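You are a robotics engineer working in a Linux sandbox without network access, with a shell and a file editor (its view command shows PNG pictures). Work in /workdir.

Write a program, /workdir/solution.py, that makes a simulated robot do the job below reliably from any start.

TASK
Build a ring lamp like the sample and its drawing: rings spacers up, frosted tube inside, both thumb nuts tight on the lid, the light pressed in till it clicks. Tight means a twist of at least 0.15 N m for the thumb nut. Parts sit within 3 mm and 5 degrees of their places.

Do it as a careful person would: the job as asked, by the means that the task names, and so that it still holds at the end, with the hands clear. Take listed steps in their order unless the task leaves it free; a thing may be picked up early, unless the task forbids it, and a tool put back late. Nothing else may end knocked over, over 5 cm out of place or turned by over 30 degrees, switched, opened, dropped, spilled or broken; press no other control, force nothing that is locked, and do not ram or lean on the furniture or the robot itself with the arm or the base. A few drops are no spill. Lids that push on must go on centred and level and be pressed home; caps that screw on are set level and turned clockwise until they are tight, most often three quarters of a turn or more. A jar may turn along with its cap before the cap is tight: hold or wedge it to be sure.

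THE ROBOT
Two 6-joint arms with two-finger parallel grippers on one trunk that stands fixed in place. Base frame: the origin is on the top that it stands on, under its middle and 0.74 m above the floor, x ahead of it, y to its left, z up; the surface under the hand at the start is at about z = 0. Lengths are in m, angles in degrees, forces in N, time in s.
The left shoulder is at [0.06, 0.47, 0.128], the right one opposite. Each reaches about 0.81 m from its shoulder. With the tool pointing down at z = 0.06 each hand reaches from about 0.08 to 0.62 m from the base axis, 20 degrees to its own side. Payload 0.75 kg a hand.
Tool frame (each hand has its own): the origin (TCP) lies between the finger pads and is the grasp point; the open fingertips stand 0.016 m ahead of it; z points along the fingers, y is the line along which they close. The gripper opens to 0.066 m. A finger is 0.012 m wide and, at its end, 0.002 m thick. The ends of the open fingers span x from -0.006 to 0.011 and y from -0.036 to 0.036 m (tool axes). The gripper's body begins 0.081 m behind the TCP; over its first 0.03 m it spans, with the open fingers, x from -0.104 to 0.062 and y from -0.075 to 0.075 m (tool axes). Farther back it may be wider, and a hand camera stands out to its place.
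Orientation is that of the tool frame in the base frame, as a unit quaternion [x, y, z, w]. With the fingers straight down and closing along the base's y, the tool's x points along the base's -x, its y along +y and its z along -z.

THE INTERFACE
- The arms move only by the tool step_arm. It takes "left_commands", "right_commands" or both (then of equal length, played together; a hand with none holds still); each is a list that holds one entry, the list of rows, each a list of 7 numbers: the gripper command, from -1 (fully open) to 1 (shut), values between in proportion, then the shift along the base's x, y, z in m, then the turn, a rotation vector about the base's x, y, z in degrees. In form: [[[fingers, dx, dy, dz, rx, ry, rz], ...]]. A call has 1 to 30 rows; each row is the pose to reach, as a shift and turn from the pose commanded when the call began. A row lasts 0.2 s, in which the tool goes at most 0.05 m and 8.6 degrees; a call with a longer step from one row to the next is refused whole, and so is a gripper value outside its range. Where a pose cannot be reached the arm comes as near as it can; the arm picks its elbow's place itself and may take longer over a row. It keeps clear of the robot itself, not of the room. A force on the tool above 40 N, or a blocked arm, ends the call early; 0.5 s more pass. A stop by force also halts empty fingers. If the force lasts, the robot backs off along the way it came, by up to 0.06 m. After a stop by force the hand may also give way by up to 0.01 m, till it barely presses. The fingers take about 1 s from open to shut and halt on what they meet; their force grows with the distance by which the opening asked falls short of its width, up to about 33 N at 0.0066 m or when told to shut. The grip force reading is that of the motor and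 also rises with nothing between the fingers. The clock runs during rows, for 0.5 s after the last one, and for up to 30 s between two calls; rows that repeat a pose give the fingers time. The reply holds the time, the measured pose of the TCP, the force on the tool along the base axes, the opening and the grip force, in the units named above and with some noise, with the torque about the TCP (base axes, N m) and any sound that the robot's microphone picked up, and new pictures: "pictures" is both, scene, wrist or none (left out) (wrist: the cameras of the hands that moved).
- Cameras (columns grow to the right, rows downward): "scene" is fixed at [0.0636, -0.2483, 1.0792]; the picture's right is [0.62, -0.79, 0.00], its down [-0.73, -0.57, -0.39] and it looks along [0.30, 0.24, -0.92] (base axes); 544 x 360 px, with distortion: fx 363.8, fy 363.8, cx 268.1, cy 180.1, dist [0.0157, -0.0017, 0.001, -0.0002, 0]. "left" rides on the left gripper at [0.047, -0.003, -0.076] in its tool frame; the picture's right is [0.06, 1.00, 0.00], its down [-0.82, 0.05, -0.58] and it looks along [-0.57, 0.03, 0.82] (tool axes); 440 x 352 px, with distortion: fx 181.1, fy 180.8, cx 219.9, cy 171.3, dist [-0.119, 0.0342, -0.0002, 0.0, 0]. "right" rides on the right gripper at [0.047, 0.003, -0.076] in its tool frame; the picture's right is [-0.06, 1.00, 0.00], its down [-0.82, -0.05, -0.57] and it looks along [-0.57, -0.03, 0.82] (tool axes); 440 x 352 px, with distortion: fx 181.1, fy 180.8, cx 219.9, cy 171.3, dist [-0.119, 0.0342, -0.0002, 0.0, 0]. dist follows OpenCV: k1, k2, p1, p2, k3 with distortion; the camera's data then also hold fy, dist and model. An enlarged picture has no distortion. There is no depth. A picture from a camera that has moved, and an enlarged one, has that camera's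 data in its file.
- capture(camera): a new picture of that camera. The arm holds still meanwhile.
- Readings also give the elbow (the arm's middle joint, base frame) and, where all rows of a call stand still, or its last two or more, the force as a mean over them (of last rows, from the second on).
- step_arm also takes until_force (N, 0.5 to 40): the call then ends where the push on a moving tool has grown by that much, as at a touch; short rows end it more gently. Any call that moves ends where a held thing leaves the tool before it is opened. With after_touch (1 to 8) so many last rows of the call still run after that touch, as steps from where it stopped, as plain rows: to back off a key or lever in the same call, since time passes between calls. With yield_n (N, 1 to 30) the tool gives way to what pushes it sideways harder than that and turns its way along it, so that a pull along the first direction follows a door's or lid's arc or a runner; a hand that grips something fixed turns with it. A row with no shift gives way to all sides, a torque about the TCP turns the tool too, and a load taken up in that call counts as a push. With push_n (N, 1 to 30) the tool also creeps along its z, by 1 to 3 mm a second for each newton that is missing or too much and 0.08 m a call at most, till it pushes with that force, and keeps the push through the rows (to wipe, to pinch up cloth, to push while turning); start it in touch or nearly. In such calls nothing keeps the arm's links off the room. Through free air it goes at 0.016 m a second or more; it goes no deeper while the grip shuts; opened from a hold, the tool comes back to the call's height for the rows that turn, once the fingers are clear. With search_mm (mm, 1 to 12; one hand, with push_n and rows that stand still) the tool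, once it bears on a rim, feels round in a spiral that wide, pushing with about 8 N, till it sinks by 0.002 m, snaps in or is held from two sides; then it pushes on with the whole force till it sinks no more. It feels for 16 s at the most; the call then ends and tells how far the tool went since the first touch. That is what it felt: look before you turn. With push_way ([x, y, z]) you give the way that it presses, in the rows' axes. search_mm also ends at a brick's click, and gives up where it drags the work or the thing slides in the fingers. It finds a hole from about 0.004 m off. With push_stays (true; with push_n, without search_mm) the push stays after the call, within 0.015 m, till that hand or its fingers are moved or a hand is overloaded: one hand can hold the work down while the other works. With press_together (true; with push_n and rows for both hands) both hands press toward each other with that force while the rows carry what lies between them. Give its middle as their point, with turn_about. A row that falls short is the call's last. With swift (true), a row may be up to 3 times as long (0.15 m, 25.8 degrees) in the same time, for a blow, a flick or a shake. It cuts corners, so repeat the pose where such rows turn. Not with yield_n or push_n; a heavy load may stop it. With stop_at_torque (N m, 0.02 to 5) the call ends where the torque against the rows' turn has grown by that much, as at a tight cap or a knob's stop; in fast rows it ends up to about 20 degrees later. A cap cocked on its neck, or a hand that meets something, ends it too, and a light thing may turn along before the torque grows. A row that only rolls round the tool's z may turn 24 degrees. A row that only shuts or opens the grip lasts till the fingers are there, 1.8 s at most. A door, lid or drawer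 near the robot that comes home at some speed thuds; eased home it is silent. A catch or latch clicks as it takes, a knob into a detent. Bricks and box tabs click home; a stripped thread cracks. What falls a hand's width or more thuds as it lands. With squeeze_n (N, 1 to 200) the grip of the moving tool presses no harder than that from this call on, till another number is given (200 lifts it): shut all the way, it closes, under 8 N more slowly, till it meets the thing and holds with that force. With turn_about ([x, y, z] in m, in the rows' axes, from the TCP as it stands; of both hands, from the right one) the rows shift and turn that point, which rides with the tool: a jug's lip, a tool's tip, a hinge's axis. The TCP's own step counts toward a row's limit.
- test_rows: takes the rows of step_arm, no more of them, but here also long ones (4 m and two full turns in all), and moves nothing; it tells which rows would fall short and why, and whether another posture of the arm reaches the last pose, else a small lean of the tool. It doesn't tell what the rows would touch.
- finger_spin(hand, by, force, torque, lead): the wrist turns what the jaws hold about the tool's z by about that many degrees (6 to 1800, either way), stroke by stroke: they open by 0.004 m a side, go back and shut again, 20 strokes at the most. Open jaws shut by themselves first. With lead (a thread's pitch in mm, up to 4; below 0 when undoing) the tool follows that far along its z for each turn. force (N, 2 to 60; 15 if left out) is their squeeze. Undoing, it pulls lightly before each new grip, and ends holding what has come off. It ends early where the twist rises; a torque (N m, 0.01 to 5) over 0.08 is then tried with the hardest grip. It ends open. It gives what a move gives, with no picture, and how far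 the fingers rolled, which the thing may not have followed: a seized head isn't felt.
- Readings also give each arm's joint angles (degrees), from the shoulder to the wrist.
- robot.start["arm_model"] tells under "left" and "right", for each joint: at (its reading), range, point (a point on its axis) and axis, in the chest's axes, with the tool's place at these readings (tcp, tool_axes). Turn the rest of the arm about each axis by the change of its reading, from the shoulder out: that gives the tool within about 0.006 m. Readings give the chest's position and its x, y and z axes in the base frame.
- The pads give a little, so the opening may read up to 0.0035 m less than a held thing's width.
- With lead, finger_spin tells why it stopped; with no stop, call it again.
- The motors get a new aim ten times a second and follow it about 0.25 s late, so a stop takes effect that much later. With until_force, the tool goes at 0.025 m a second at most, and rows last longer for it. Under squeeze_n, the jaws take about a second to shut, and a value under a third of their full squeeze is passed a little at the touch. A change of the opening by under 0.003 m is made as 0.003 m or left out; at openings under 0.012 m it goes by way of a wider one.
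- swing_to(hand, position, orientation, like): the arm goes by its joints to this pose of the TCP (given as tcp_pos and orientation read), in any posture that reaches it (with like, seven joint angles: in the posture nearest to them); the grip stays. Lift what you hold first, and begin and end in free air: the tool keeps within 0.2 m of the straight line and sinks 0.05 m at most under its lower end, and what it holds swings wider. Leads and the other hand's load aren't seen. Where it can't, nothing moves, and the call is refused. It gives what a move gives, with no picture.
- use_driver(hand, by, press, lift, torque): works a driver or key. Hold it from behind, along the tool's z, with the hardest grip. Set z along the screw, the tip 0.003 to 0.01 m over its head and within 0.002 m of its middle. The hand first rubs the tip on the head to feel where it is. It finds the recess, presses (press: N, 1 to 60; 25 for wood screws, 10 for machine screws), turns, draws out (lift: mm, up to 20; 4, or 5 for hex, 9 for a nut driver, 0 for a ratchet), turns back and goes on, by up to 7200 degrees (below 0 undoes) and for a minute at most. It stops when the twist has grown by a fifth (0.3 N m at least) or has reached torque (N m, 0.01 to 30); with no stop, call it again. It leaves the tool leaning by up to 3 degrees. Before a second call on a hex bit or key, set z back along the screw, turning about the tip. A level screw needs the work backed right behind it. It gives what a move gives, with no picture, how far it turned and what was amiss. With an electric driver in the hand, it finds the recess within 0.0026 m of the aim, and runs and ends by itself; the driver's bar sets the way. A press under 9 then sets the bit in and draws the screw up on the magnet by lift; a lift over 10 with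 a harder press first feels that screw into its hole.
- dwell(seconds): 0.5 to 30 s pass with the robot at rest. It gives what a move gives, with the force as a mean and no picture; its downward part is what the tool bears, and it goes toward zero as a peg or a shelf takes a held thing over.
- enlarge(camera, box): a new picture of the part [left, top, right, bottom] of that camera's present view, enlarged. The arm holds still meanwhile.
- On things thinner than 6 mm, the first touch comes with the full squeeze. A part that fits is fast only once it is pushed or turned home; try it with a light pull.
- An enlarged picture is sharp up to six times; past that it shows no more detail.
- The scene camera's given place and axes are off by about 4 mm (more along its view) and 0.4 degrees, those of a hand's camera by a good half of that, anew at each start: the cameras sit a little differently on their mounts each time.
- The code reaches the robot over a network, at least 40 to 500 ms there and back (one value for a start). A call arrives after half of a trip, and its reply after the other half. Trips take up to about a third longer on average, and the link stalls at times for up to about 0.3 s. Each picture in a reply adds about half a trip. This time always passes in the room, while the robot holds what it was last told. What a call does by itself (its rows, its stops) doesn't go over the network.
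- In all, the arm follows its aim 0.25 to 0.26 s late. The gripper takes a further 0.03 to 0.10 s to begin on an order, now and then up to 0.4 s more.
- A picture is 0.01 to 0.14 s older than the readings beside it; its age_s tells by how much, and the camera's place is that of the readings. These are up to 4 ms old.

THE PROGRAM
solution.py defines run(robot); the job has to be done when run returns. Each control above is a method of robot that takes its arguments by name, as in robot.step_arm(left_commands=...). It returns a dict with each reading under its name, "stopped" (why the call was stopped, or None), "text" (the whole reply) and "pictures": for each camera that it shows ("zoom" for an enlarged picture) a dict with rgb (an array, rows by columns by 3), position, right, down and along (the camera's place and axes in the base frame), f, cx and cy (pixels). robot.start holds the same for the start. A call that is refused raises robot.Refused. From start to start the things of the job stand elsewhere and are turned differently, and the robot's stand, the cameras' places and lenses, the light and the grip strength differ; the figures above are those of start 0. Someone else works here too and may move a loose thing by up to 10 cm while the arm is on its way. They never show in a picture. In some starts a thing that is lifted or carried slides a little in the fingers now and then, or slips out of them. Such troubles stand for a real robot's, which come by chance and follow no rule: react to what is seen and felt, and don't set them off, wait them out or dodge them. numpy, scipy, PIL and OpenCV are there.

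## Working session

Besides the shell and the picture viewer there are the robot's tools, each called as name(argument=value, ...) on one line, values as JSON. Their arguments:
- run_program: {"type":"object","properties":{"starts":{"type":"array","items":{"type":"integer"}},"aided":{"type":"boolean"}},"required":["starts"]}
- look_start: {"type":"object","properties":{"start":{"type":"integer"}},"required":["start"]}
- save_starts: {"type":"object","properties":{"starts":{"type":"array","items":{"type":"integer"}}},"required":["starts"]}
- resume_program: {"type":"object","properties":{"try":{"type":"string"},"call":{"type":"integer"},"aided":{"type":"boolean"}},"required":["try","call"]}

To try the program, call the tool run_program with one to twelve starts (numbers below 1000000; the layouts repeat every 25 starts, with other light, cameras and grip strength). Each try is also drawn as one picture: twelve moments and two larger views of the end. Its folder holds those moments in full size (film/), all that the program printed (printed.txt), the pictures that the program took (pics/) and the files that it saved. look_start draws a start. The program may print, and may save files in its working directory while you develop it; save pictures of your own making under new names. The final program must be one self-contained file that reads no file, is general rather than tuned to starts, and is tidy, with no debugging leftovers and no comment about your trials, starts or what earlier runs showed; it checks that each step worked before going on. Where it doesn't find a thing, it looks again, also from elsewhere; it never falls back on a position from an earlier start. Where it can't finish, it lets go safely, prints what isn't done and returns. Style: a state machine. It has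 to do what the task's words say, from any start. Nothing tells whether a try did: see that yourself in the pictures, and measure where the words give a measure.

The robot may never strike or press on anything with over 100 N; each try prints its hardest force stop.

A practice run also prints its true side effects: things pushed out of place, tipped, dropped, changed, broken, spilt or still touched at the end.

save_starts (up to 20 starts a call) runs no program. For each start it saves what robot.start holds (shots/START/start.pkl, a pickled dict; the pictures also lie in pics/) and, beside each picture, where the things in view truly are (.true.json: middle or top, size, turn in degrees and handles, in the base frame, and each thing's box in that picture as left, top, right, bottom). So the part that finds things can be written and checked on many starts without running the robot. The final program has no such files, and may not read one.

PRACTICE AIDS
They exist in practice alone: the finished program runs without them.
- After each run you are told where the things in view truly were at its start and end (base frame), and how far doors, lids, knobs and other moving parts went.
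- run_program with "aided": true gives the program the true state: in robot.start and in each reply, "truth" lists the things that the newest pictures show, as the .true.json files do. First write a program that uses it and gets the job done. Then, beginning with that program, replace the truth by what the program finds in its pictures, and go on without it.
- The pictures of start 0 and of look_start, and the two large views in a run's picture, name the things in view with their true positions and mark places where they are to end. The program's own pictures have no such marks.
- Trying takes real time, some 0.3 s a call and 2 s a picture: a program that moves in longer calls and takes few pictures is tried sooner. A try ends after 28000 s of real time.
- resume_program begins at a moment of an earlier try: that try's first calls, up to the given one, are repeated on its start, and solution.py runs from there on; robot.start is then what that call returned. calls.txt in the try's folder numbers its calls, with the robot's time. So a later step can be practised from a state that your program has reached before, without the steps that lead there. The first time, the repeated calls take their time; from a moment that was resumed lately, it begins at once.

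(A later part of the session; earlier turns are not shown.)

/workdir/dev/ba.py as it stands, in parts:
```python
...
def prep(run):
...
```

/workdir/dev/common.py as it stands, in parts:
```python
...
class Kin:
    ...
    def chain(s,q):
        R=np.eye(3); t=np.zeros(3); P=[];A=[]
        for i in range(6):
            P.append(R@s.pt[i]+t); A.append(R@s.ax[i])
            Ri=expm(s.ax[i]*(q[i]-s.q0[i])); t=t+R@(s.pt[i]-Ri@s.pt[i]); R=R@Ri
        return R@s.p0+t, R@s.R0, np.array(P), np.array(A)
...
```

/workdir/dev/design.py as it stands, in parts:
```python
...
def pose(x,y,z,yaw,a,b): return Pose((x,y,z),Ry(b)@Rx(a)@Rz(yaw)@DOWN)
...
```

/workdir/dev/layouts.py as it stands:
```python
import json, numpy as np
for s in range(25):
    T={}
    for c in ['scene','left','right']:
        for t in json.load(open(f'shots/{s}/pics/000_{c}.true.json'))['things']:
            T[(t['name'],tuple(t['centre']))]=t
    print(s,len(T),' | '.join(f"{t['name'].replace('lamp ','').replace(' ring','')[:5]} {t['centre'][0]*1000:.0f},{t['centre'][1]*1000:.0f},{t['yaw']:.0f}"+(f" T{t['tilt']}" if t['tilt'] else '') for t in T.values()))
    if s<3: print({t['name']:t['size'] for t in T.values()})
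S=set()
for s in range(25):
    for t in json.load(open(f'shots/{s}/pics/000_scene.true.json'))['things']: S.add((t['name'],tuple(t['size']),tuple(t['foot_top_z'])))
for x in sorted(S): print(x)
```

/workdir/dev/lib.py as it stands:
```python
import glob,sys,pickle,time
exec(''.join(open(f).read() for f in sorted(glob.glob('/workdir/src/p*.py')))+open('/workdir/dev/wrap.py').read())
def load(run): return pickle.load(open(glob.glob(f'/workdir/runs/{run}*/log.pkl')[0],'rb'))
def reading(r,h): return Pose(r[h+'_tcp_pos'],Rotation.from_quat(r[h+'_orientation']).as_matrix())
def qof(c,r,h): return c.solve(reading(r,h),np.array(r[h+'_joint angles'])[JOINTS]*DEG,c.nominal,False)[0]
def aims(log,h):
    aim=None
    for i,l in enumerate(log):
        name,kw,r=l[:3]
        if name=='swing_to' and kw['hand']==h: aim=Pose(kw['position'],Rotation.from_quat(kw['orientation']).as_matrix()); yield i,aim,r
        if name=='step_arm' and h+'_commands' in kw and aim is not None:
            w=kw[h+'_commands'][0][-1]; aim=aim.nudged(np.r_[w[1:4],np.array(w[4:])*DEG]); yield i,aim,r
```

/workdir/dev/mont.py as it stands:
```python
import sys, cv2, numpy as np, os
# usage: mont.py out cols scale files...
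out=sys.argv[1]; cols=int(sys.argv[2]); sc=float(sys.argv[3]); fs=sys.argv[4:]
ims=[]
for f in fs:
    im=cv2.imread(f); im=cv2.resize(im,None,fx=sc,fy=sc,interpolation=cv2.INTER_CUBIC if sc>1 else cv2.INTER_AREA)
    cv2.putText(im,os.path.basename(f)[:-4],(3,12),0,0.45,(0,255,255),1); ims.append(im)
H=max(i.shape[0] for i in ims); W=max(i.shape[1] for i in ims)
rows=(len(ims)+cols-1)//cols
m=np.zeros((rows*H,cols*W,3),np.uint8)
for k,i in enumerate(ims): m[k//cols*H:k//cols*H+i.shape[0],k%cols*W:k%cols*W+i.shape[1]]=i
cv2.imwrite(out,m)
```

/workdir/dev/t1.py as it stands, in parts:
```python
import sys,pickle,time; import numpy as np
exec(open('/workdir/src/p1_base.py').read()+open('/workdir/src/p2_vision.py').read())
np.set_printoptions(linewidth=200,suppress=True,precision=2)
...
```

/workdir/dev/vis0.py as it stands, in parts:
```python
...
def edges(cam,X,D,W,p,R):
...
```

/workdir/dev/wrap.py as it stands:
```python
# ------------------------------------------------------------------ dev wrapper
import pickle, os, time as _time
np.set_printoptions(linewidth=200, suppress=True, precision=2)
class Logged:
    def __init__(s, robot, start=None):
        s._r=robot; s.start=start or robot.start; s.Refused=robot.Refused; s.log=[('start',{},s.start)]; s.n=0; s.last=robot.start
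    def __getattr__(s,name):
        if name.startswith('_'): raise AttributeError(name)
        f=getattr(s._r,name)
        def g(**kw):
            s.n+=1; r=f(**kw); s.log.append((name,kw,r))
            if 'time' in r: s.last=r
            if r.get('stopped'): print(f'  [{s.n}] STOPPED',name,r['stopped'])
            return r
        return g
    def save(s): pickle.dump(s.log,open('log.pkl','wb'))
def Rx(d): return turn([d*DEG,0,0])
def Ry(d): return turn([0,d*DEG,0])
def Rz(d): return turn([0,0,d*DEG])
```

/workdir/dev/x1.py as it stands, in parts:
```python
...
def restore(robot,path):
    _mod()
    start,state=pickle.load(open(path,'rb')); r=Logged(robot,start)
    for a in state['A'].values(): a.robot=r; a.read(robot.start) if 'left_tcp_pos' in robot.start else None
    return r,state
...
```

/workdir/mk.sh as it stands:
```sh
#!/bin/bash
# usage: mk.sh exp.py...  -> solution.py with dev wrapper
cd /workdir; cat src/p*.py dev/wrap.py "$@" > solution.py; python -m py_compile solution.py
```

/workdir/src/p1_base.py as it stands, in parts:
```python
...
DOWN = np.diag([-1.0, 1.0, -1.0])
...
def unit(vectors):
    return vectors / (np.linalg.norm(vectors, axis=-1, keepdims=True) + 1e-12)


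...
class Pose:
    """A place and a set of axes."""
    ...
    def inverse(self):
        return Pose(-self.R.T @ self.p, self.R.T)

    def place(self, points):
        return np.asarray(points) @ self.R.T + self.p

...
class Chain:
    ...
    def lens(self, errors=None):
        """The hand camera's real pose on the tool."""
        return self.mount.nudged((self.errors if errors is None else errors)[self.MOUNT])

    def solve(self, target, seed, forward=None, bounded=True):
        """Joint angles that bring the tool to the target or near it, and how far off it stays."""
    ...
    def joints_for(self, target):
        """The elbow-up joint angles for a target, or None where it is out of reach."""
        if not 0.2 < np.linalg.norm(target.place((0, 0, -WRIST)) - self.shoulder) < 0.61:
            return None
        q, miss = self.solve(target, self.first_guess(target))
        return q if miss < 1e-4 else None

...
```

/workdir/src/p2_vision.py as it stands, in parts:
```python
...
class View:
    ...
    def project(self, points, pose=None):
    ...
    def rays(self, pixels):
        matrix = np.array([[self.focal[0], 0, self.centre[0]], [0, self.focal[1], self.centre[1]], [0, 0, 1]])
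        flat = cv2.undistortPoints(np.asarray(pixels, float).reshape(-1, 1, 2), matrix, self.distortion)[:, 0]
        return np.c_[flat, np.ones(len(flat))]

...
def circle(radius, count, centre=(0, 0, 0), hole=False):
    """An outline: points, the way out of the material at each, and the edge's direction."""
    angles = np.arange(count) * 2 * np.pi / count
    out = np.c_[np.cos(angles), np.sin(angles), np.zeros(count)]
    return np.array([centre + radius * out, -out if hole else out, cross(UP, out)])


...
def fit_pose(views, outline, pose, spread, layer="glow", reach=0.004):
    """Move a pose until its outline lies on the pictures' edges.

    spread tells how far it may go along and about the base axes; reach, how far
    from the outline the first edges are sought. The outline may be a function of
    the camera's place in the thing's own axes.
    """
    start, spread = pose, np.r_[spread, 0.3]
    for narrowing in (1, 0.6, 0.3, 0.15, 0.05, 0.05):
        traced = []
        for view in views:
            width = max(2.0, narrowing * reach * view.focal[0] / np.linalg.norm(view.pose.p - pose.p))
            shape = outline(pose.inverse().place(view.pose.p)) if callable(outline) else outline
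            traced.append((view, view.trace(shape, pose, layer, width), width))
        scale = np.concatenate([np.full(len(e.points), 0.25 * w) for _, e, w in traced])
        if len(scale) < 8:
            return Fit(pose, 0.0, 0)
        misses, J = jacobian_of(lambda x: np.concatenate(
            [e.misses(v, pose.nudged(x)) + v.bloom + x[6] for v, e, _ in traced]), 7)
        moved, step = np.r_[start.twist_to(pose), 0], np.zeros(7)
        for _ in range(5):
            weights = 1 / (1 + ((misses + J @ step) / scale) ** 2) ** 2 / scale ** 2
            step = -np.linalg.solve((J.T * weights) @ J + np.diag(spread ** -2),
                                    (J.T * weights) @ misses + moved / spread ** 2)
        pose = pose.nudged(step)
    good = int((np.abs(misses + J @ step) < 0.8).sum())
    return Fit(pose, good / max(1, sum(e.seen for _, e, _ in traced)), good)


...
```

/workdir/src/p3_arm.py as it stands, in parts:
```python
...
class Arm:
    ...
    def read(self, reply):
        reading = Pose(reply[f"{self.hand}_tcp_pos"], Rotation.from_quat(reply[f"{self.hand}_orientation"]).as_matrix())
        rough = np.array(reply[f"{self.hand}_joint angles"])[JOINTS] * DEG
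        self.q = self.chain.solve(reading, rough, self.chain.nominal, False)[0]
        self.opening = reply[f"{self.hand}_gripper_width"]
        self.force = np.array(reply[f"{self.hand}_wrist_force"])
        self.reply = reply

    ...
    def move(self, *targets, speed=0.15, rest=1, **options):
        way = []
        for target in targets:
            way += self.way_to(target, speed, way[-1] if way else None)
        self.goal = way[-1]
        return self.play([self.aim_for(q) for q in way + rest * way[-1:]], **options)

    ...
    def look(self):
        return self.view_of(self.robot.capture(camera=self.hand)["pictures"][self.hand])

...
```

View /workdir/start0/pics/000_scene.png

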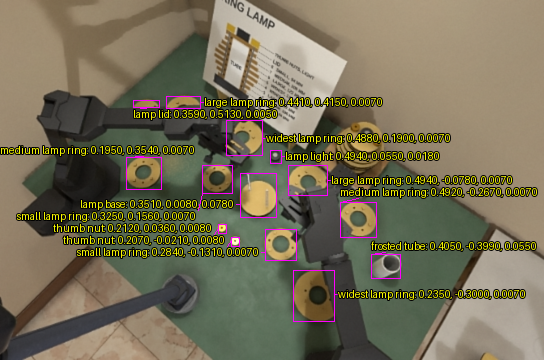

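```bash
cd /workdir; python - <<'E'
s=open('src/p2_vision.py').read()
s=s.replace("""        scale = np.concatenate([np.full(len(e.points), 0.25 * w) for _, e, w in traced])
""","""        scale = np.array([0.25 * width for _, edges, width in traced for _ in edges.points])
""")
open('src/p2_vision.py','w').write(s)
E
time python dev/tb.py; python dev/layouts.py | cut -c1-330
```

```text
012_start8
   tube 0.9 [ 408. -468.  110.] [ 408.71 -468.16  110.39] 0.92 221
   tube 0.66 [650.  90. 110.] [650.  90. 110.] 0.0 0
   tube 0.61 [620. 114. 110.] [620.16 112.34 110.08] 0.17 28
   nut 0.99 [192.  60.  16.] [191.16  60.87  15.97] 0.58 381
   nut 0.97 [240. -44.  16.] [239.13 -43.92  15.68] 0.65 619
   nut 0.67 [ 226. -130.   16.] [ 224.93 -132.14   17.29] 0.12 82
   light 0.76 [478. -16.  36.] [475.63 -14.87  36.56] 0.87 643
   light 0.63 [ 162. -576.   36.] [ 162. -576.   36.] 0.0 0
   light 0.62 [528. -74.  36.] [528.98 -72.77  35.2 ] 0.11 55
012_start2
   tube 0.92 [ 328. -310.  110.] [ 327.82 -310.42  110.42] 0.71 819
   tube 0.7 [692. 178. 110.] [692. 178. 110.] 0.0 0
   tube 0.69 [668. 270. 110.] [668. 270. 110.] 0.0 0
   nut 1.0 [198.  20.  16.] [198.13  21.16  15.78] 0.57 328
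   nut 0.99 [200.  94.  16.] [198.85  95.    15.89] 0.54 401
   nut 0.66 [224. 204.  16.] [224.88 204.56   9.32] 0.4 295
   light 0.87 [476.  52.  36.] [474.96  51.29  35.96] 0.87 825
   light 0.62 [618. 622.  36.] [618. 622.  36.] 0.0 0
   light 0.62 [44. 14. 36.] [45.45 12.06 39.04] 0.08 24
011_start16
   tube 0.94 [ 512. -358.  110.] [ 511.77 -357.54  111.04] 0.88 335
   tube 0.66 [656.  86. 110.] [656.  86. 110.] 0.0 0
   tube 0.64 [658. 128. 110.] [658. 128. 110.] 0.0 0
   nut 0.98 [214.  54.  16.] [213.86  53.89  15.69] 0.59 506
   nut 0.98 [202. -24.  16.] [200.51 -25.21  15.62] 0.63 414
   nut 0.66 [250. 140.  16.] [247.82 141.06  13.18] 0.15 142
   light 0.88 [430.  42.  36.] [429.47  42.4   36.41] 0.88 922
   light 0.65 [ 604. -350.   36.] [ 604.99 -352.86   35.59] 0.09 20
   light 0.61 [ 44. -16.  36.] [ 42.41 -14.82  36.78] 0.11 43
0 14 base 351,8,-94 | frost 405,-399,-106 | lid 359,513,-17 | small 284,-131,-70 | mediu 195,354,-135 | large 494,-78,-90 | wides 488,190,-8 | wides 235,-300,-71 | large 441,415,-61 | mediu 492,-267,-126 | small 325,156,-124 | thumb 212,36,-76 | thumb 207,-21,-113 | light 494,55,-75
{'lamp base': [0.112, 0.112, 0.156], 'frosted tube': [0.048, 0.048, 0.11], 'lamp lid': [0.093, 0.093, 0.009], 'small lamp ring': [0.093, 0.093, 0.014], 'medium lamp ring': [0.107, 0.107, 0.014], 'large lamp ring': [0.121, 0.121, 0.014], 'widest lamp ring': [0.135, 0.135, 0.014], 'thumb nut': [0.024, 0.024, 0.016], 'lamp light': 
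1 14 base 322,8,-98 | frost 491,-448,-72 | lid 338,490,10 | small 211,-120,-87 | mediu 210,325,-112 | large 490,-160,-74 | wides 486,195,4 | wides 265,-298,-95 | large 486,394,-18 | mediu 539,-327,-114 | small 275,191,-179 | thumb 183,37,-62 | thumb 196,-10,-109 | light 446,68,-119
{'lamp base': [0.112, 0.112, 0.156], 'frosted tube': [0.048, 0.048, 0.11], 'lamp lid': [0.093, 0.093, 0.009], 'small lamp ring': [0.093, 0.093, 0.014], 'medium lamp ring': [0.107, 0.107, 0.014], 'large lamp ring': [0.121, 0.121, 0.014], 'widest lamp ring': [0.135, 0.135, 0.014], 'thumb nut': [0.024, 0.024, 0.016], 'lamp light': 
2 14 base 355,26,-92 | frost 324,-315,-77 | lid 383,465,25 | small 278,-151,-86 | mediu 194,343,-99 | large 428,-151,-76 | wides 427,197,-13 | wides 165,-299,-97 | large 448,374,-47 | mediu 491,-314,-103 | small 259,210,-166 | thumb 197,91,-94 | thumb 196,17,-73 | light 473,46,-63
{'lamp base': [0.112, 0.112, 0.156], 'frosted tube': [0.048, 0.048, 0.11], 'lamp lid': [0.093, 0.093, 0.009], 'small lamp ring': [0.093, 0.093, 0.014], 'medium lamp ring': [0.107, 0.107, 0.014], 'large lamp ring': [0.121, 0.121, 0.014], 'widest lamp ring': [0.135, 0.135, 0.014], 'thumb nut': [0.024, 0.024, 0.016], 'lamp light': 
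3 14 base 358,23,-96 | frost 329,-305,-79 | lid 318,496,-10 | small 180,-104,-64 | mediu 275,330,-130 | large 420,-163,-89 | wides 483,196,-24 | wides 185,-310,-142 | large 462,404,-64 | mediu 470,-301,-88 | small 258,155,-174 | thumb 197,68,-111 | thumb 198,6,-113 | light 509,28,-78
4 14 base 359,9,-99 | frost 431,-470,-87 | lid 296,487,5 | small 206,-110,-104 | mediu 275,330,-130 | large 467,-159,-64 | wides 442,185,-13 | wides 269,-311,-86 | large 453,368,-53 | mediu 542,-319,-83 | small 155,150,-174 | thumb 179,40,-90 | thumb 241,41,-102 | light 481,9,-108
5 14 base 345,33,-87 | frost 323,-328,-110 | lid 229,497,14 | small 179,-105,-37 | mediu 250,330,-127 | large 424,-157,-79 | wides 430,200,-20 | wides 188,-295,-84 | large 458,369,-43 | mediu 533,-331,-116 | small 276,190,-173 | thumb 197,57,-117 | thumb 242,25,-87 | light 477,-44,-89
6 14 base 351,23,-86 | frost 434,-452,-115 | lid 319,514,26 | small 284,-127,-48 | mediu 248,333,-100 | large 446,-142,-78 | wides 456,196,7 | wides 232,-299,-92 | large 475,388,-80 | mediu 411,-306,-94 | small 299,186,-128 | thumb 187,-42,-80 | thumb 198,32,-100 | light 500,50,-62
7 14 base 360,2,-98 | frost 361,-486,-116 | lid 406,506,4 | small 227,-118,-91 | mediu 275,330,-130 | large 438,-176,-94 | wides 442,174,10 | wides 239,-327,-126 | large 451,389,-30 | mediu 535,-319,-102 | small 287,183,-155 | thumb 252,88,-113 | thumb 215,29,-113 | light 490,-23,-99
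8 14 base 368,35,-92 | frost 410,-469,-96 | lid 236,474,-13 | small 189,-142,-75 | mediu 275,330,-130 | large 452,-139,-71 | wides 430,200,-20 | wides 259,-305,-95 | large 440,404,-41 | mediu 548,-320,-108 | small 220,175,-161 | thumb 192,61,-129 | thumb 240,-44,-79 | light 477,-15,-75
9 14 base 351,9,-82 | frost 345,-435,-96 | lid 394,473,-2 | small 260,-132,-63 | mediu 256,330,-127 | large 485,-155,-61 | wides 494,191,-10 | wides 213,-322,-114 | large 432,368,-9 | mediu 464,-335,-83 | small 246,180,-155 | thumb 191,58,-77 | thumb 249,21,-114 | light 477,47,-81
10 14 base 362,35,-89 | frost 370,-456,-89 | lid 334,455,4 | small 226,-73,-82 | mediu 173,325,-112 | large 456,-179,-96 | wides 433,204,-14 | wides 227,-316,-106 | large 472,403,-56 | mediu 520,-326,-77 | small 264,187,-165 | thumb 200,35,-58 | thumb 259,55,-89 | light 453,-61,-80
11 14 base 364,21,-84 | frost 269,-473,-90 | lid 221,475,0 | small 207,-55,-93 | mediu 275,330,-130 | large 474,-141,-76 | wides 475,189,-8 | wides 297,-310,-101 | large 456,393,-67 | mediu 484,-320,-103 | small 288,179,-156 | thumb 196,29,-55 | thumb 248,35,-63 | light 486,31,-126
12 14 base 356,5,-102 | frost 384,-453,-77 | lid 230,489,-43 | small 203,-124,-84 | mediu 190,328,-153 | large 472,-175,-80 | wides 476,179,9 | wides 290,-310,-86 | large 481,381,-34 | mediu 512,-331,-93 | small 300,160,-147 | thumb 177,-8,-106 | thumb 185,60,-90 | light 490,-51,-70
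13 14 base 356,27,-100 | frost 388,-390,-97 | lid 296,506,-41 | small 245,-129,-72 | mediu 196,349,-104 | large 489,-142,-81 | wides 430,201,-17 | wides 248,-310,-97 | large 483,360,-23 | mediu 516,-305,-118 | small 180,130,-157 | thumb 203,31,-120 | thumb 257,7,-120 | light 464,43,-102
14 14 base 349,24,-99 | frost 349,-474,-59 | lid 298,478,-4 | small 170,-39,-93 | mediu 233,328,-116 | large 437,-136,-86 | wides 436,198,-14 | wides 210,-322,-113 | large 451,410,-60 | mediu 380,-335,-87 | small 194,185,-157 | thumb 239,67,-82 | thumb 251,-4,-112 | light 477,-9,-77
15 14 base 335,30,-93 | frost 379,-432,-54 | lid 283,467,1 | small 332,-162,-91 | mediu 235,331,-114 | large 475,-142,-116 | wides 495,193,-7 | wides 275,-305,-100 | large 443,400,-62 | mediu 541,-314,-106 | small 305,187,-170 | thumb 230,45,-87 | thumb 237,-28,-66 | light 504,58,-113
16 14 base 326,19,-94 | frost 508,-357,-81 | lid 268,507,12 | small 229,-126,-55 | mediu 266,330,-128 | large 493,-132,-81 | wides 538,169,19 | wides 201,-321,-131 | large 478,356,-59 | mediu 395,-304,-77 | small 209,154,-173 | thumb 211,55,-105 | thumb 197,-24,-111 | light 426,43,-103
17 14 base 329,21,-93 | frost 445,-438,-117 | lid 364,469,6 | small 263,-135,-91 | mediu 199,337,-110 | large 470,-139,-68 | wides 450,210,-2 | wides 242,-312,-113 | large 445,392,-37 | mediu 494,-308,-54 | small 299,167,-167 | thumb 229,30,-87 | thumb 192,-26,-76 | light 352,-78,-61
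18 14 base 358,2,-81 | frost 366,-465,-86 | lid 256,513,4 | small 192,-103,-61 | mediu 255,329,-149 | large 476,-168,-76 | wides 462,189,-39 | wides 261,-307,-95 | large 457,382,-72 | mediu 491,-331,-112 | small 224,150,-177 | thumb 263,53,-98 | thumb 225,-4,-111 | light 479,22,-66
19 14 base 345,21,-79 | frost 420,-439,-107 | lid 339,492,29 | small 222,-126,-30 | mediu 275,330,-130 | large 422,-163,-81 | wides 428,206,-13 | wides 259,-310,-80 | large 451,401,-62 | mediu 452,-304,-89 | small 240,186,-157 | thumb 215,49,-120 | thumb 203,-8,-85 | light 494,-3,-101
20 14 base 328,31,-95 | frost 438,-445,-105 | lid 410,506,-19 | small 170,-87,-67 | mediu 218,336,-110 | large 484,-138,-88 | wides 486,201,-15 | wides 208,-307,-101 | large 437,382,-13 | mediu 378,-313,-113 | small 277,177,-162 | thumb 235,86,-67 | thumb 181,62,-89 | light 471,-40,-99
21 14 base 343,30,-79 | frost 339,-484,-75 | lid 318,505,-40 | small 200,-149,-78 | mediu 275,330,-130 | large 422,-151,-97 | wides 430,200,-20 | wides 240,-293,-92 | large 447,378,-54 | mediu 414,-310,-122 | small 234,186,-162 | thumb 219,70,-99 | thumb 242,-28,-60 | light 458,-31,-92
22 14 base 325,2,-80 | frost 435,-455,-68 | lid 324,491,-24 | small 295,-152,-54 | mediu 204,337,-108 | large 456,-173,-78 | wides 487,180,4 | wides 280,-315,-90 | large 476,359,-36 | mediu 455,-326,-103 | small 182,158,-177 | thumb 189,40,-95 | thumb 201,-33,-75 | light 442,53,-57
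23 14 base 320,11,-84 | frost 362,-396,-78 | lid 277,495,-8 | small 271,-127,-73 | mediu 192,348,-152 | large 428,-138,-103 | wides 484,188,0 | wides 222,-289,-94 | large 461,384,-18 | mediu 417,-291,-93 | small 171,159,-142 | thumb 178,9,-85 | thumb 206,54,-86 | light 429,-12,-77
24 14 base 364,4,-90 | frost 441,-438,-122 | lid 336,512,3 | small 155,-80,-35 | mediu 299,331,-109 | large 480,-165,-78 | wides 489,157,0 | wides 238,-309,-123 | large 489,362,-29 | mediu 428,-331,-87 | small 310,183,-163 | thumb 273,70,-55 | thumb 201,38,-95 | light 472,33,-93
('frosted tube', (0.048, 0.048, 0.11), (0.0, 0.11))
('lamp base', (0.112, 0.112, 0.156), (0.0, 0.156))
('lamp lid', (0.093, 0.093, 0.009), (0.0, 0.009))
('lamp light', (0.036, 0.036, 0.036), (0.0, 0.036))
('large lamp ring', (0.121, 0.121, 0.014), (0.0, 0.014))
('medium lamp ring', (0.107, 0.107, 0.014), (0.0, 0.014))
('small lamp ring', (0.093, 0.093, 0.014), (0.0, 0.014))
('thumb nut', (0.024, 0.024, 0.016), (0.0, 0.016))
('widest lamp ring', (0.135, 0.135, 0.014), (0.0, 0.014))
real	0m28.401s
user	0m28.081s
sys	0m1.395s
```

View /workdir/out/z.png

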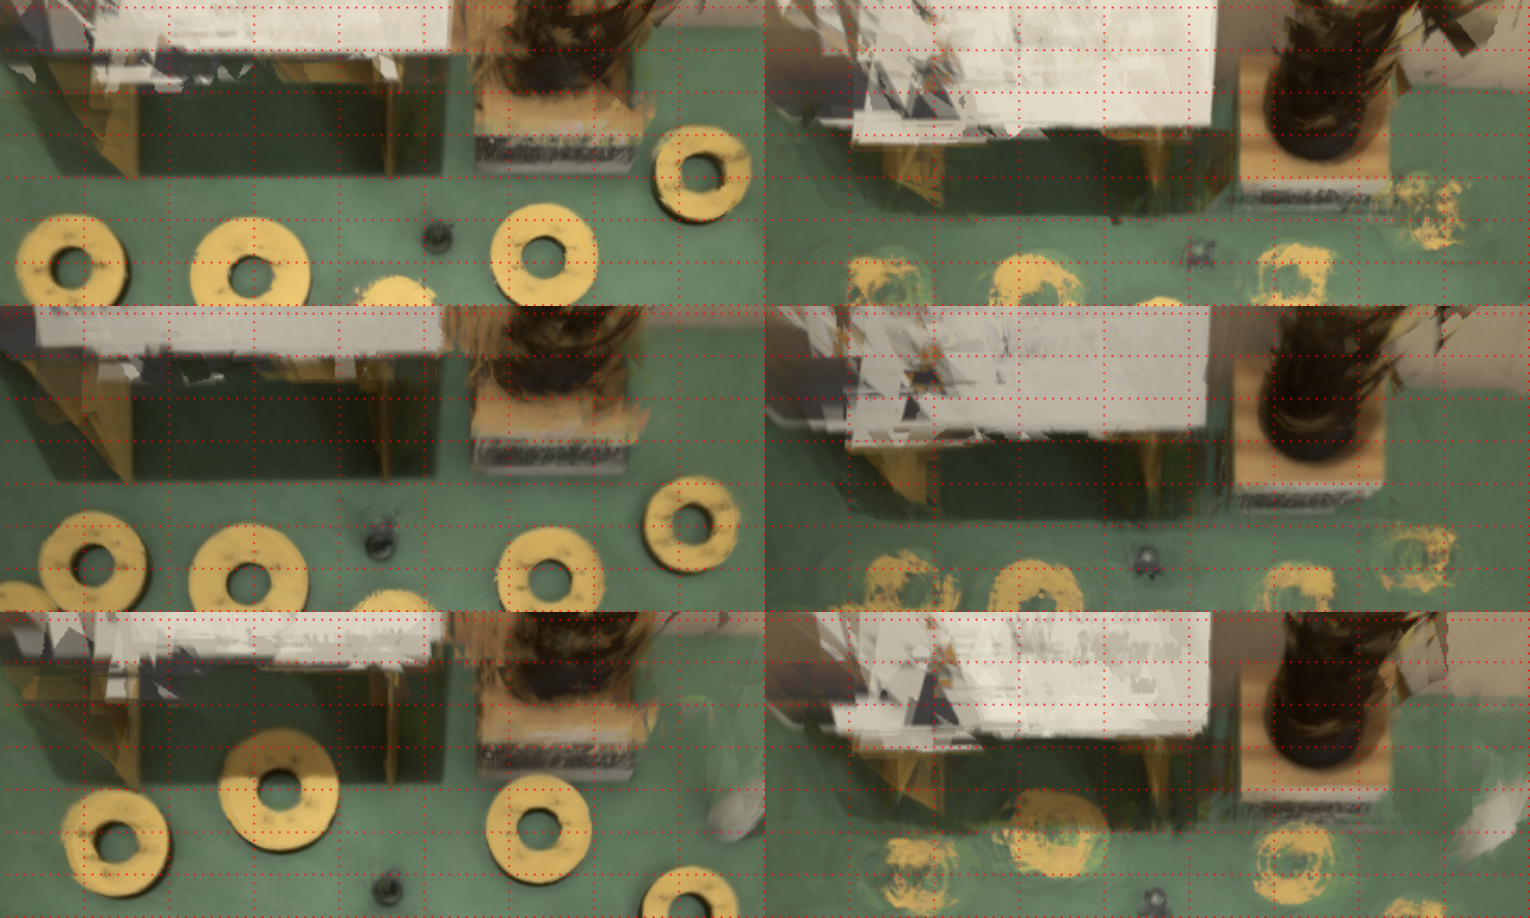

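```bash
cd /workdir; cat > dev/tc.py <<'E'
__name__='x'; exec(open('/workdir/dev/ba.py').read()+open('/workdir/dev/x1.py').read())
ch,S=prep('011_start16'); V=[s.view for s in S]
ims=[]
for i,v in enumerate(V[:24]):
    u=v.project(np.array([[0.6,0.15,0.12]]))[0]
    if 0<u[0]<440 and 0<u[1]<352:
        cv2.imwrite(f'out/c{i:02d}.png',v.rgb[...,::-1].clip(0,255).astype(np.uint8)); ims.append(f'out/c{i:02d}.png')
print(ims)
os.system('python dev/mont.py out/z.png 3 1 '+' '.join(ims))
E
python dev/tc.py; cat shots/16/pics/000_scene.true.json | head -c 1500
```

```text
['out/c00.png', 'out/c01.png', 'out/c02.png', 'out/c03.png', 'out/c05.png', 'out/c06.png', 'out/c11.png', 'out/c15.png', 'out/c16.png', 'out/c17.png', 'out/c18.png']
{"time_s": 0.0, "things": [{"name": "lamp base", "centre": [0.326, 0.019, 0.078], "size": [0.112, 0.112, 0.156], "yaw": -94.0, "tilt": 0, "foot_top_z": [0.0, 0.156], "box": [263, 165, 300, 201]}, {"name": "frosted tube", "centre": [0.508, -0.357, 0.055], "size": [0.048, 0.048, 0.11], "yaw": -81.0, "tilt": 0, "foot_top_z": [0.0, 0.11], "box": [386, 100, 407, 122]}, {"name": "lamp lid", "centre": [0.268, 0.507, 0.005], "size": [0.093, 0.093, 0.009], "yaw": 12.0, "tilt": 0, "foot_top_z": [0.0, 0.009], "box": [109, 199, 131, 230]}, {"name": "small lamp ring", "centre": [0.229, -0.126, 0.007], "size": [0.093, 0.093, 0.014], "yaw": -55.0, "tilt": 0, "foot_top_z": [0.0, 0.014], "box": [316, 195, 347, 225]}, {"name": "medium lamp ring", "centre": [0.266, 0.33, 0.007], "size": [0.107, 0.107, 0.014], "yaw": -128.0, "tilt": 0, "foot_top_z": [0.0, 0.014], "box": [165, 195, 201, 228]}, {"name": "large lamp ring", "centre": [0.493, -0.132, 0.007], "size": [0.121, 0.121, 0.014], "yaw": -81.0, "tilt": 0, "foot_top_z": [0.0, 0.014], "box": [304, 114, 342, 149]},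 {"name": "widest lamp ring", "centre": [0.538, 0.169, 0.007], "size": [0.135, 0.135, 0.014], "yaw": 19.0, "tilt": 0, "foot_top_z": [0.0, 0.014], "box": [209, 111, 247, 144]}, {"name": "widest lamp ring", "centre": [0.201, -0.321, 0.007], "size": [0.135, 0.135, 0.014], "yaw": -131.0, "tilt": 0, "foot_top_z": [0.0, 0.014], "box": [373, 191, 418, 235]}, {"name": "large lamp ring", "centre": [0.478, 0.356, 0.007], "size": [0.121, 0.121, 0
```

View /workdir/out/z.png

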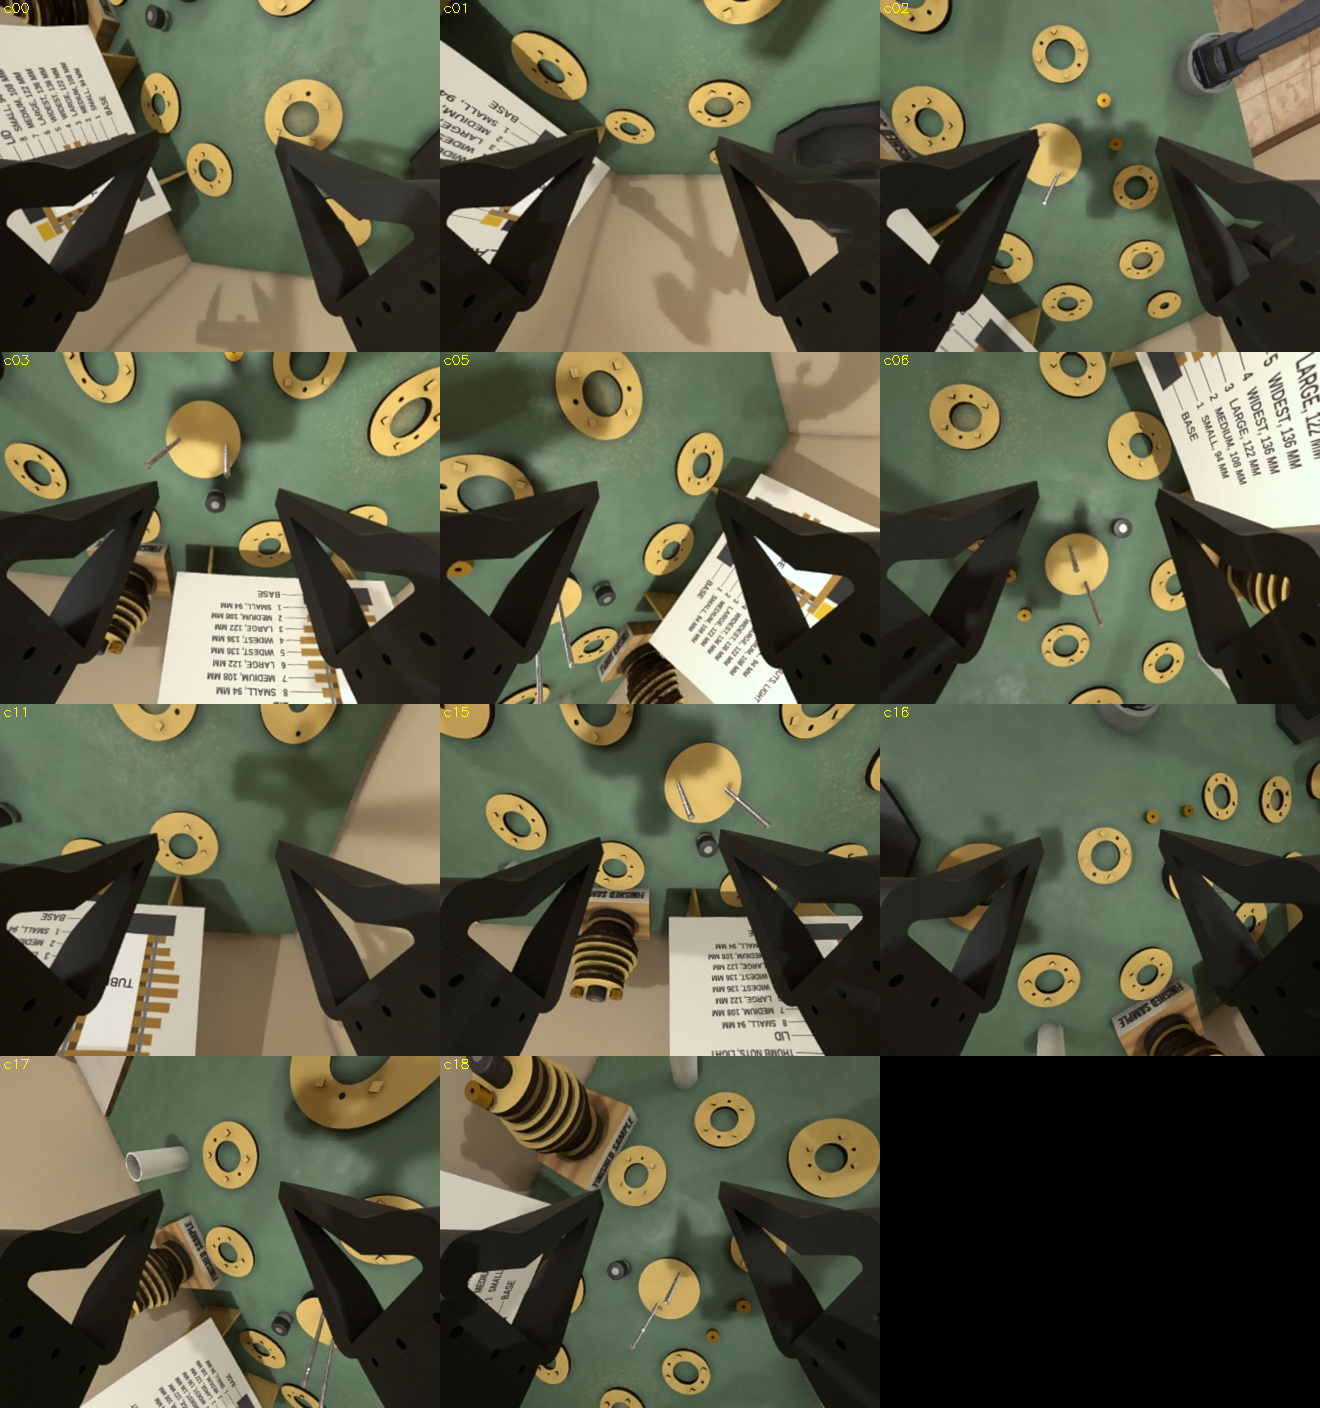

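```bash
cd /workdir; cat > dev/tc2.py <<'E'
__name__='x'; exec(open('/workdir/dev/ba.py').read()+open('/workdir/dev/x1.py').read())
ch,S=prep('011_start16'); V=[s.view for s in S]
def ray(i,u): v=V[i]; return v.pose.p, unit(v.pose.R@v.rays([u])[0])
def tri(obs):
    A=np.zeros((3,3));b=np.zeros(3)
    for i,u in obs:
        p,d=ray(i,u); M=np.eye(3)-np.outer(d,d); A+=M;b+=M@p
    x=np.linalg.solve(A,b); return x*1e3,[(V[i].project(x[None])[0]-u).round(0) for i,u in obs]
print(tri([(3,(177,220)),(15,(230,213)),(5,(209,289)),(17,(143,266))]))
print(tri([(11,(205,204)),(1,(172,166)),(0,(171,209)),(5,(321,122))]))
print('word LID', tri([(15,(333,311)),(0,(17,134)),(5,(349,282))]))
print('plinth', tri([(15,(209,207)),(3,(169,213)),(17,(222,200))]))
print('sample light', tri([(15,(155,294)),(18,(30,8))]))
for i,u in ((3,(158,350)),(15,(230,350)),(11,(196,350)),(0,(53,267))):
    p,d=ray(i,u); y=-0.019 if i in(3,15) else 0.44; print(i,(p+d*(y-p[1])/d[1])*1e3)
E
python dev/tc2.py
```

```text
(array([558.32, -39.65, 120.2 ]), [array([-13.,  15.]), array([-11.,  16.]), array([ 5., 17.]), array([51., -2.])])
(array([546.45, 399.22,  89.4 ]), [array([-0., -1.]), array([-2.,  1.]), array([0., 0.]), array([-1., -1.])])
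word LID (array([630.16, 163.78, 252.73]), [array([ 6., 10.]), array([4., 4.]), array([-10.,   0.])])
plinth (array([653.27, -75.57, -45.73]), [array([ -4., -10.]), array([ 2., -8.]), array([-14.,  10.])])
sample light (array([ 607.47, -139.09,  222.03]), [array([2., 3.]), array([9., 1.])])
3 [627.06 -19.   268.95]
15 [653.46 -19.   283.75]
11 [-142.3   440.    350.27]
0 [939.49 440.   299.94]
```

```bash
cd /workdir; cat > dev/e10.py <<'E'
def run(robot):
    r,S=restore(robot,'/workdir/runs/012_start8/ck_survey.pkl')
    try:
        L,R=S['A']['left'],S['A']['right']
        # left camera looks level along -y
        cam=Pose((0.27,0.14,0.30),np.array([[-1,0,0],[0,0,-1],[0,-1,0.]]).T)
        best=None
        for roll in (0,180):
          for dip in (0,10,20,30):
            T=Pose(cam.p+[0,0,0.004*dip],Rx(dip)@cam.R@Rz(roll))@L.chain.lens().inverse(); q=L.chain.joints_for(T); print(roll,dip,q is not None, T.p)
            if q is not None and best is None: best=T
        L.move(best)
        for n,(yaw,op) in enumerate(((0,0.066),(-90,0.066),(-90,0.03),(-45,0.03),(90,0.03))):
            R.grip=1-2*op/0.066; R.move(Pose((0.27,-0.19,0.2),Rz(yaw)@DOWN),rest=6)
            v=L.look(); t=R.tool
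            im=cv2.resize(np.clip((v.rgb/255)**0.6*255,0,255).astype(np.uint8)[...,::-1],None,fx=3,fy=3,interpolation=cv2.INTER_CUBIC)
            ax=0 if yaw in(0,) else 1
            for a in np.arange(-0.12,0.121,0.02):
                for z in np.arange(-0.24,0.021,0.02):
                    p=np.zeros(3); p[ax]=a; p[2]=z; u=(v.project(t.place(p[None]))[0]+0.5)*3
                    cv2.circle(im,tuple(u.astype(int).tolist()),2,(0,0,255) if abs(a)>1e-6 and abs(z)>1e-6 else (0,255,0),-1)
            c=((v.project(t.place([[0,0,-0.1]]))[0])*3).astype(int); cv2.imwrite(f'hand{n}.png',im[max(0,c[1]-260):c[1]+260,max(0,c[0]-260):c[0]+260])
        z=r.enlarge(camera='scene',box=[250,130,430,300])
    finally:
        r.save()
E
./mk.sh dev/x1.py dev/e10.py
```

```text
(no output)
```

resume_program(try="012_start8", call=36, aided=true)

```text
start 8: the program ran to its end; ended at 202 s after 14 calls; force stops 0; side effects: none; picture: runs/015_start8/film.png
truly, at the start (base frame, m): lamp base middle [0.368, 0.035, 0.078], turned -92.0 degrees; frosted tube middle [0.41, -0.469, 0.055], turned -96.0 degrees; lamp lid middle [0.236, 0.474, 0.005], turned -13.0 degrees; small lamp ring middle [0.189, -0.142, 0.007], turned -75.0 degrees; medium lamp ring middle [0.275, 0.33, 0.007], turned -130.0 degrees; large lamp ring middle [0.452, -0.139, 0.007], turned -71.0 degrees; widest lamp ring middle [0.43, 0.2, 0.007], turned -20.0 degrees; widest lamp ring middle [0.259, -0.305, 0.007], turned -95.0 degrees; large lamp ring middle [0.44, 0.404, 0.007], turned -41.0 degrees; medium lamp ring middle [0.548, -0.32, 0.007], turned -108.0 degrees; small lamp ring middle [0.22, 0.175, 0.007], turned -161.0 degrees; thumb nut middle [0.192, 0.061,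 0.008], turned -129.0 degrees; thumb nut middle [0.24, -0.044, 0.008], turned -79.0 degrees; lamp light middle [0.477, -0.015, 0.018], turned -75.0 degrees
truly, at the end (base frame, m): lamp base middle [0.368, 0.035, 0.078], turned -92.0 degrees; frosted tube middle [0.41, -0.469, 0.055], turned -96.0 degrees; lamp lid middle [0.236, 0.474, 0.005], turned -13.0 degrees; small lamp ring middle [0.189, -0.142, 0.007], turned -75.0 degrees; medium lamp ring middle [0.275, 0.33, 0.007], turned -130.0 degrees; large lamp ring middle [0.452, -0.139, 0.007], turned -71.0 degrees; widest lamp ring middle [0.43, 0.2, 0.007], turned -20.0 degrees; widest lamp ring middle [0.259, -0.305, 0.007], turned -95.0 degrees; large lamp ring middle [0.44, 0.404, 0.007], turned -41.0 degrees; medium lamp ring middle [0.548, -0.32, 0.007], turned -108.0 degrees; small lamp ring middle [0.22, 0.175, 0.007], turned -161.0 degrees; thumb nut middle [0.192, 0.061, 0.008], turned -129.0 degrees; thumb nut middle [0.24, -0.044, 0.008], turned -79.0 degrees; lamp light middle [0.477, -0.015, 0.018], turned -75.0 degrees
0 0 True [0.27 0.05 0.31]
0 10 True [0.27 0.05 0.33]
0 20 True [0.27 0.05 0.35]
0 30 True [0.27 0.06 0.38]
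180 0 True [0.27 0.05 0.29]
180 10 True [0.27 0.05 0.32]
180 20 True [0.27 0.06 0.34]
180 30 True [0.27 0.06 0.37]
```

```bash
cd /workdir; python dev/mont.py out/z.png 3 1 runs/015_start8/hand?.png $(ls runs/015_start8/pics/*zoom*.png | tail -1)
```

```text
(no output)
```

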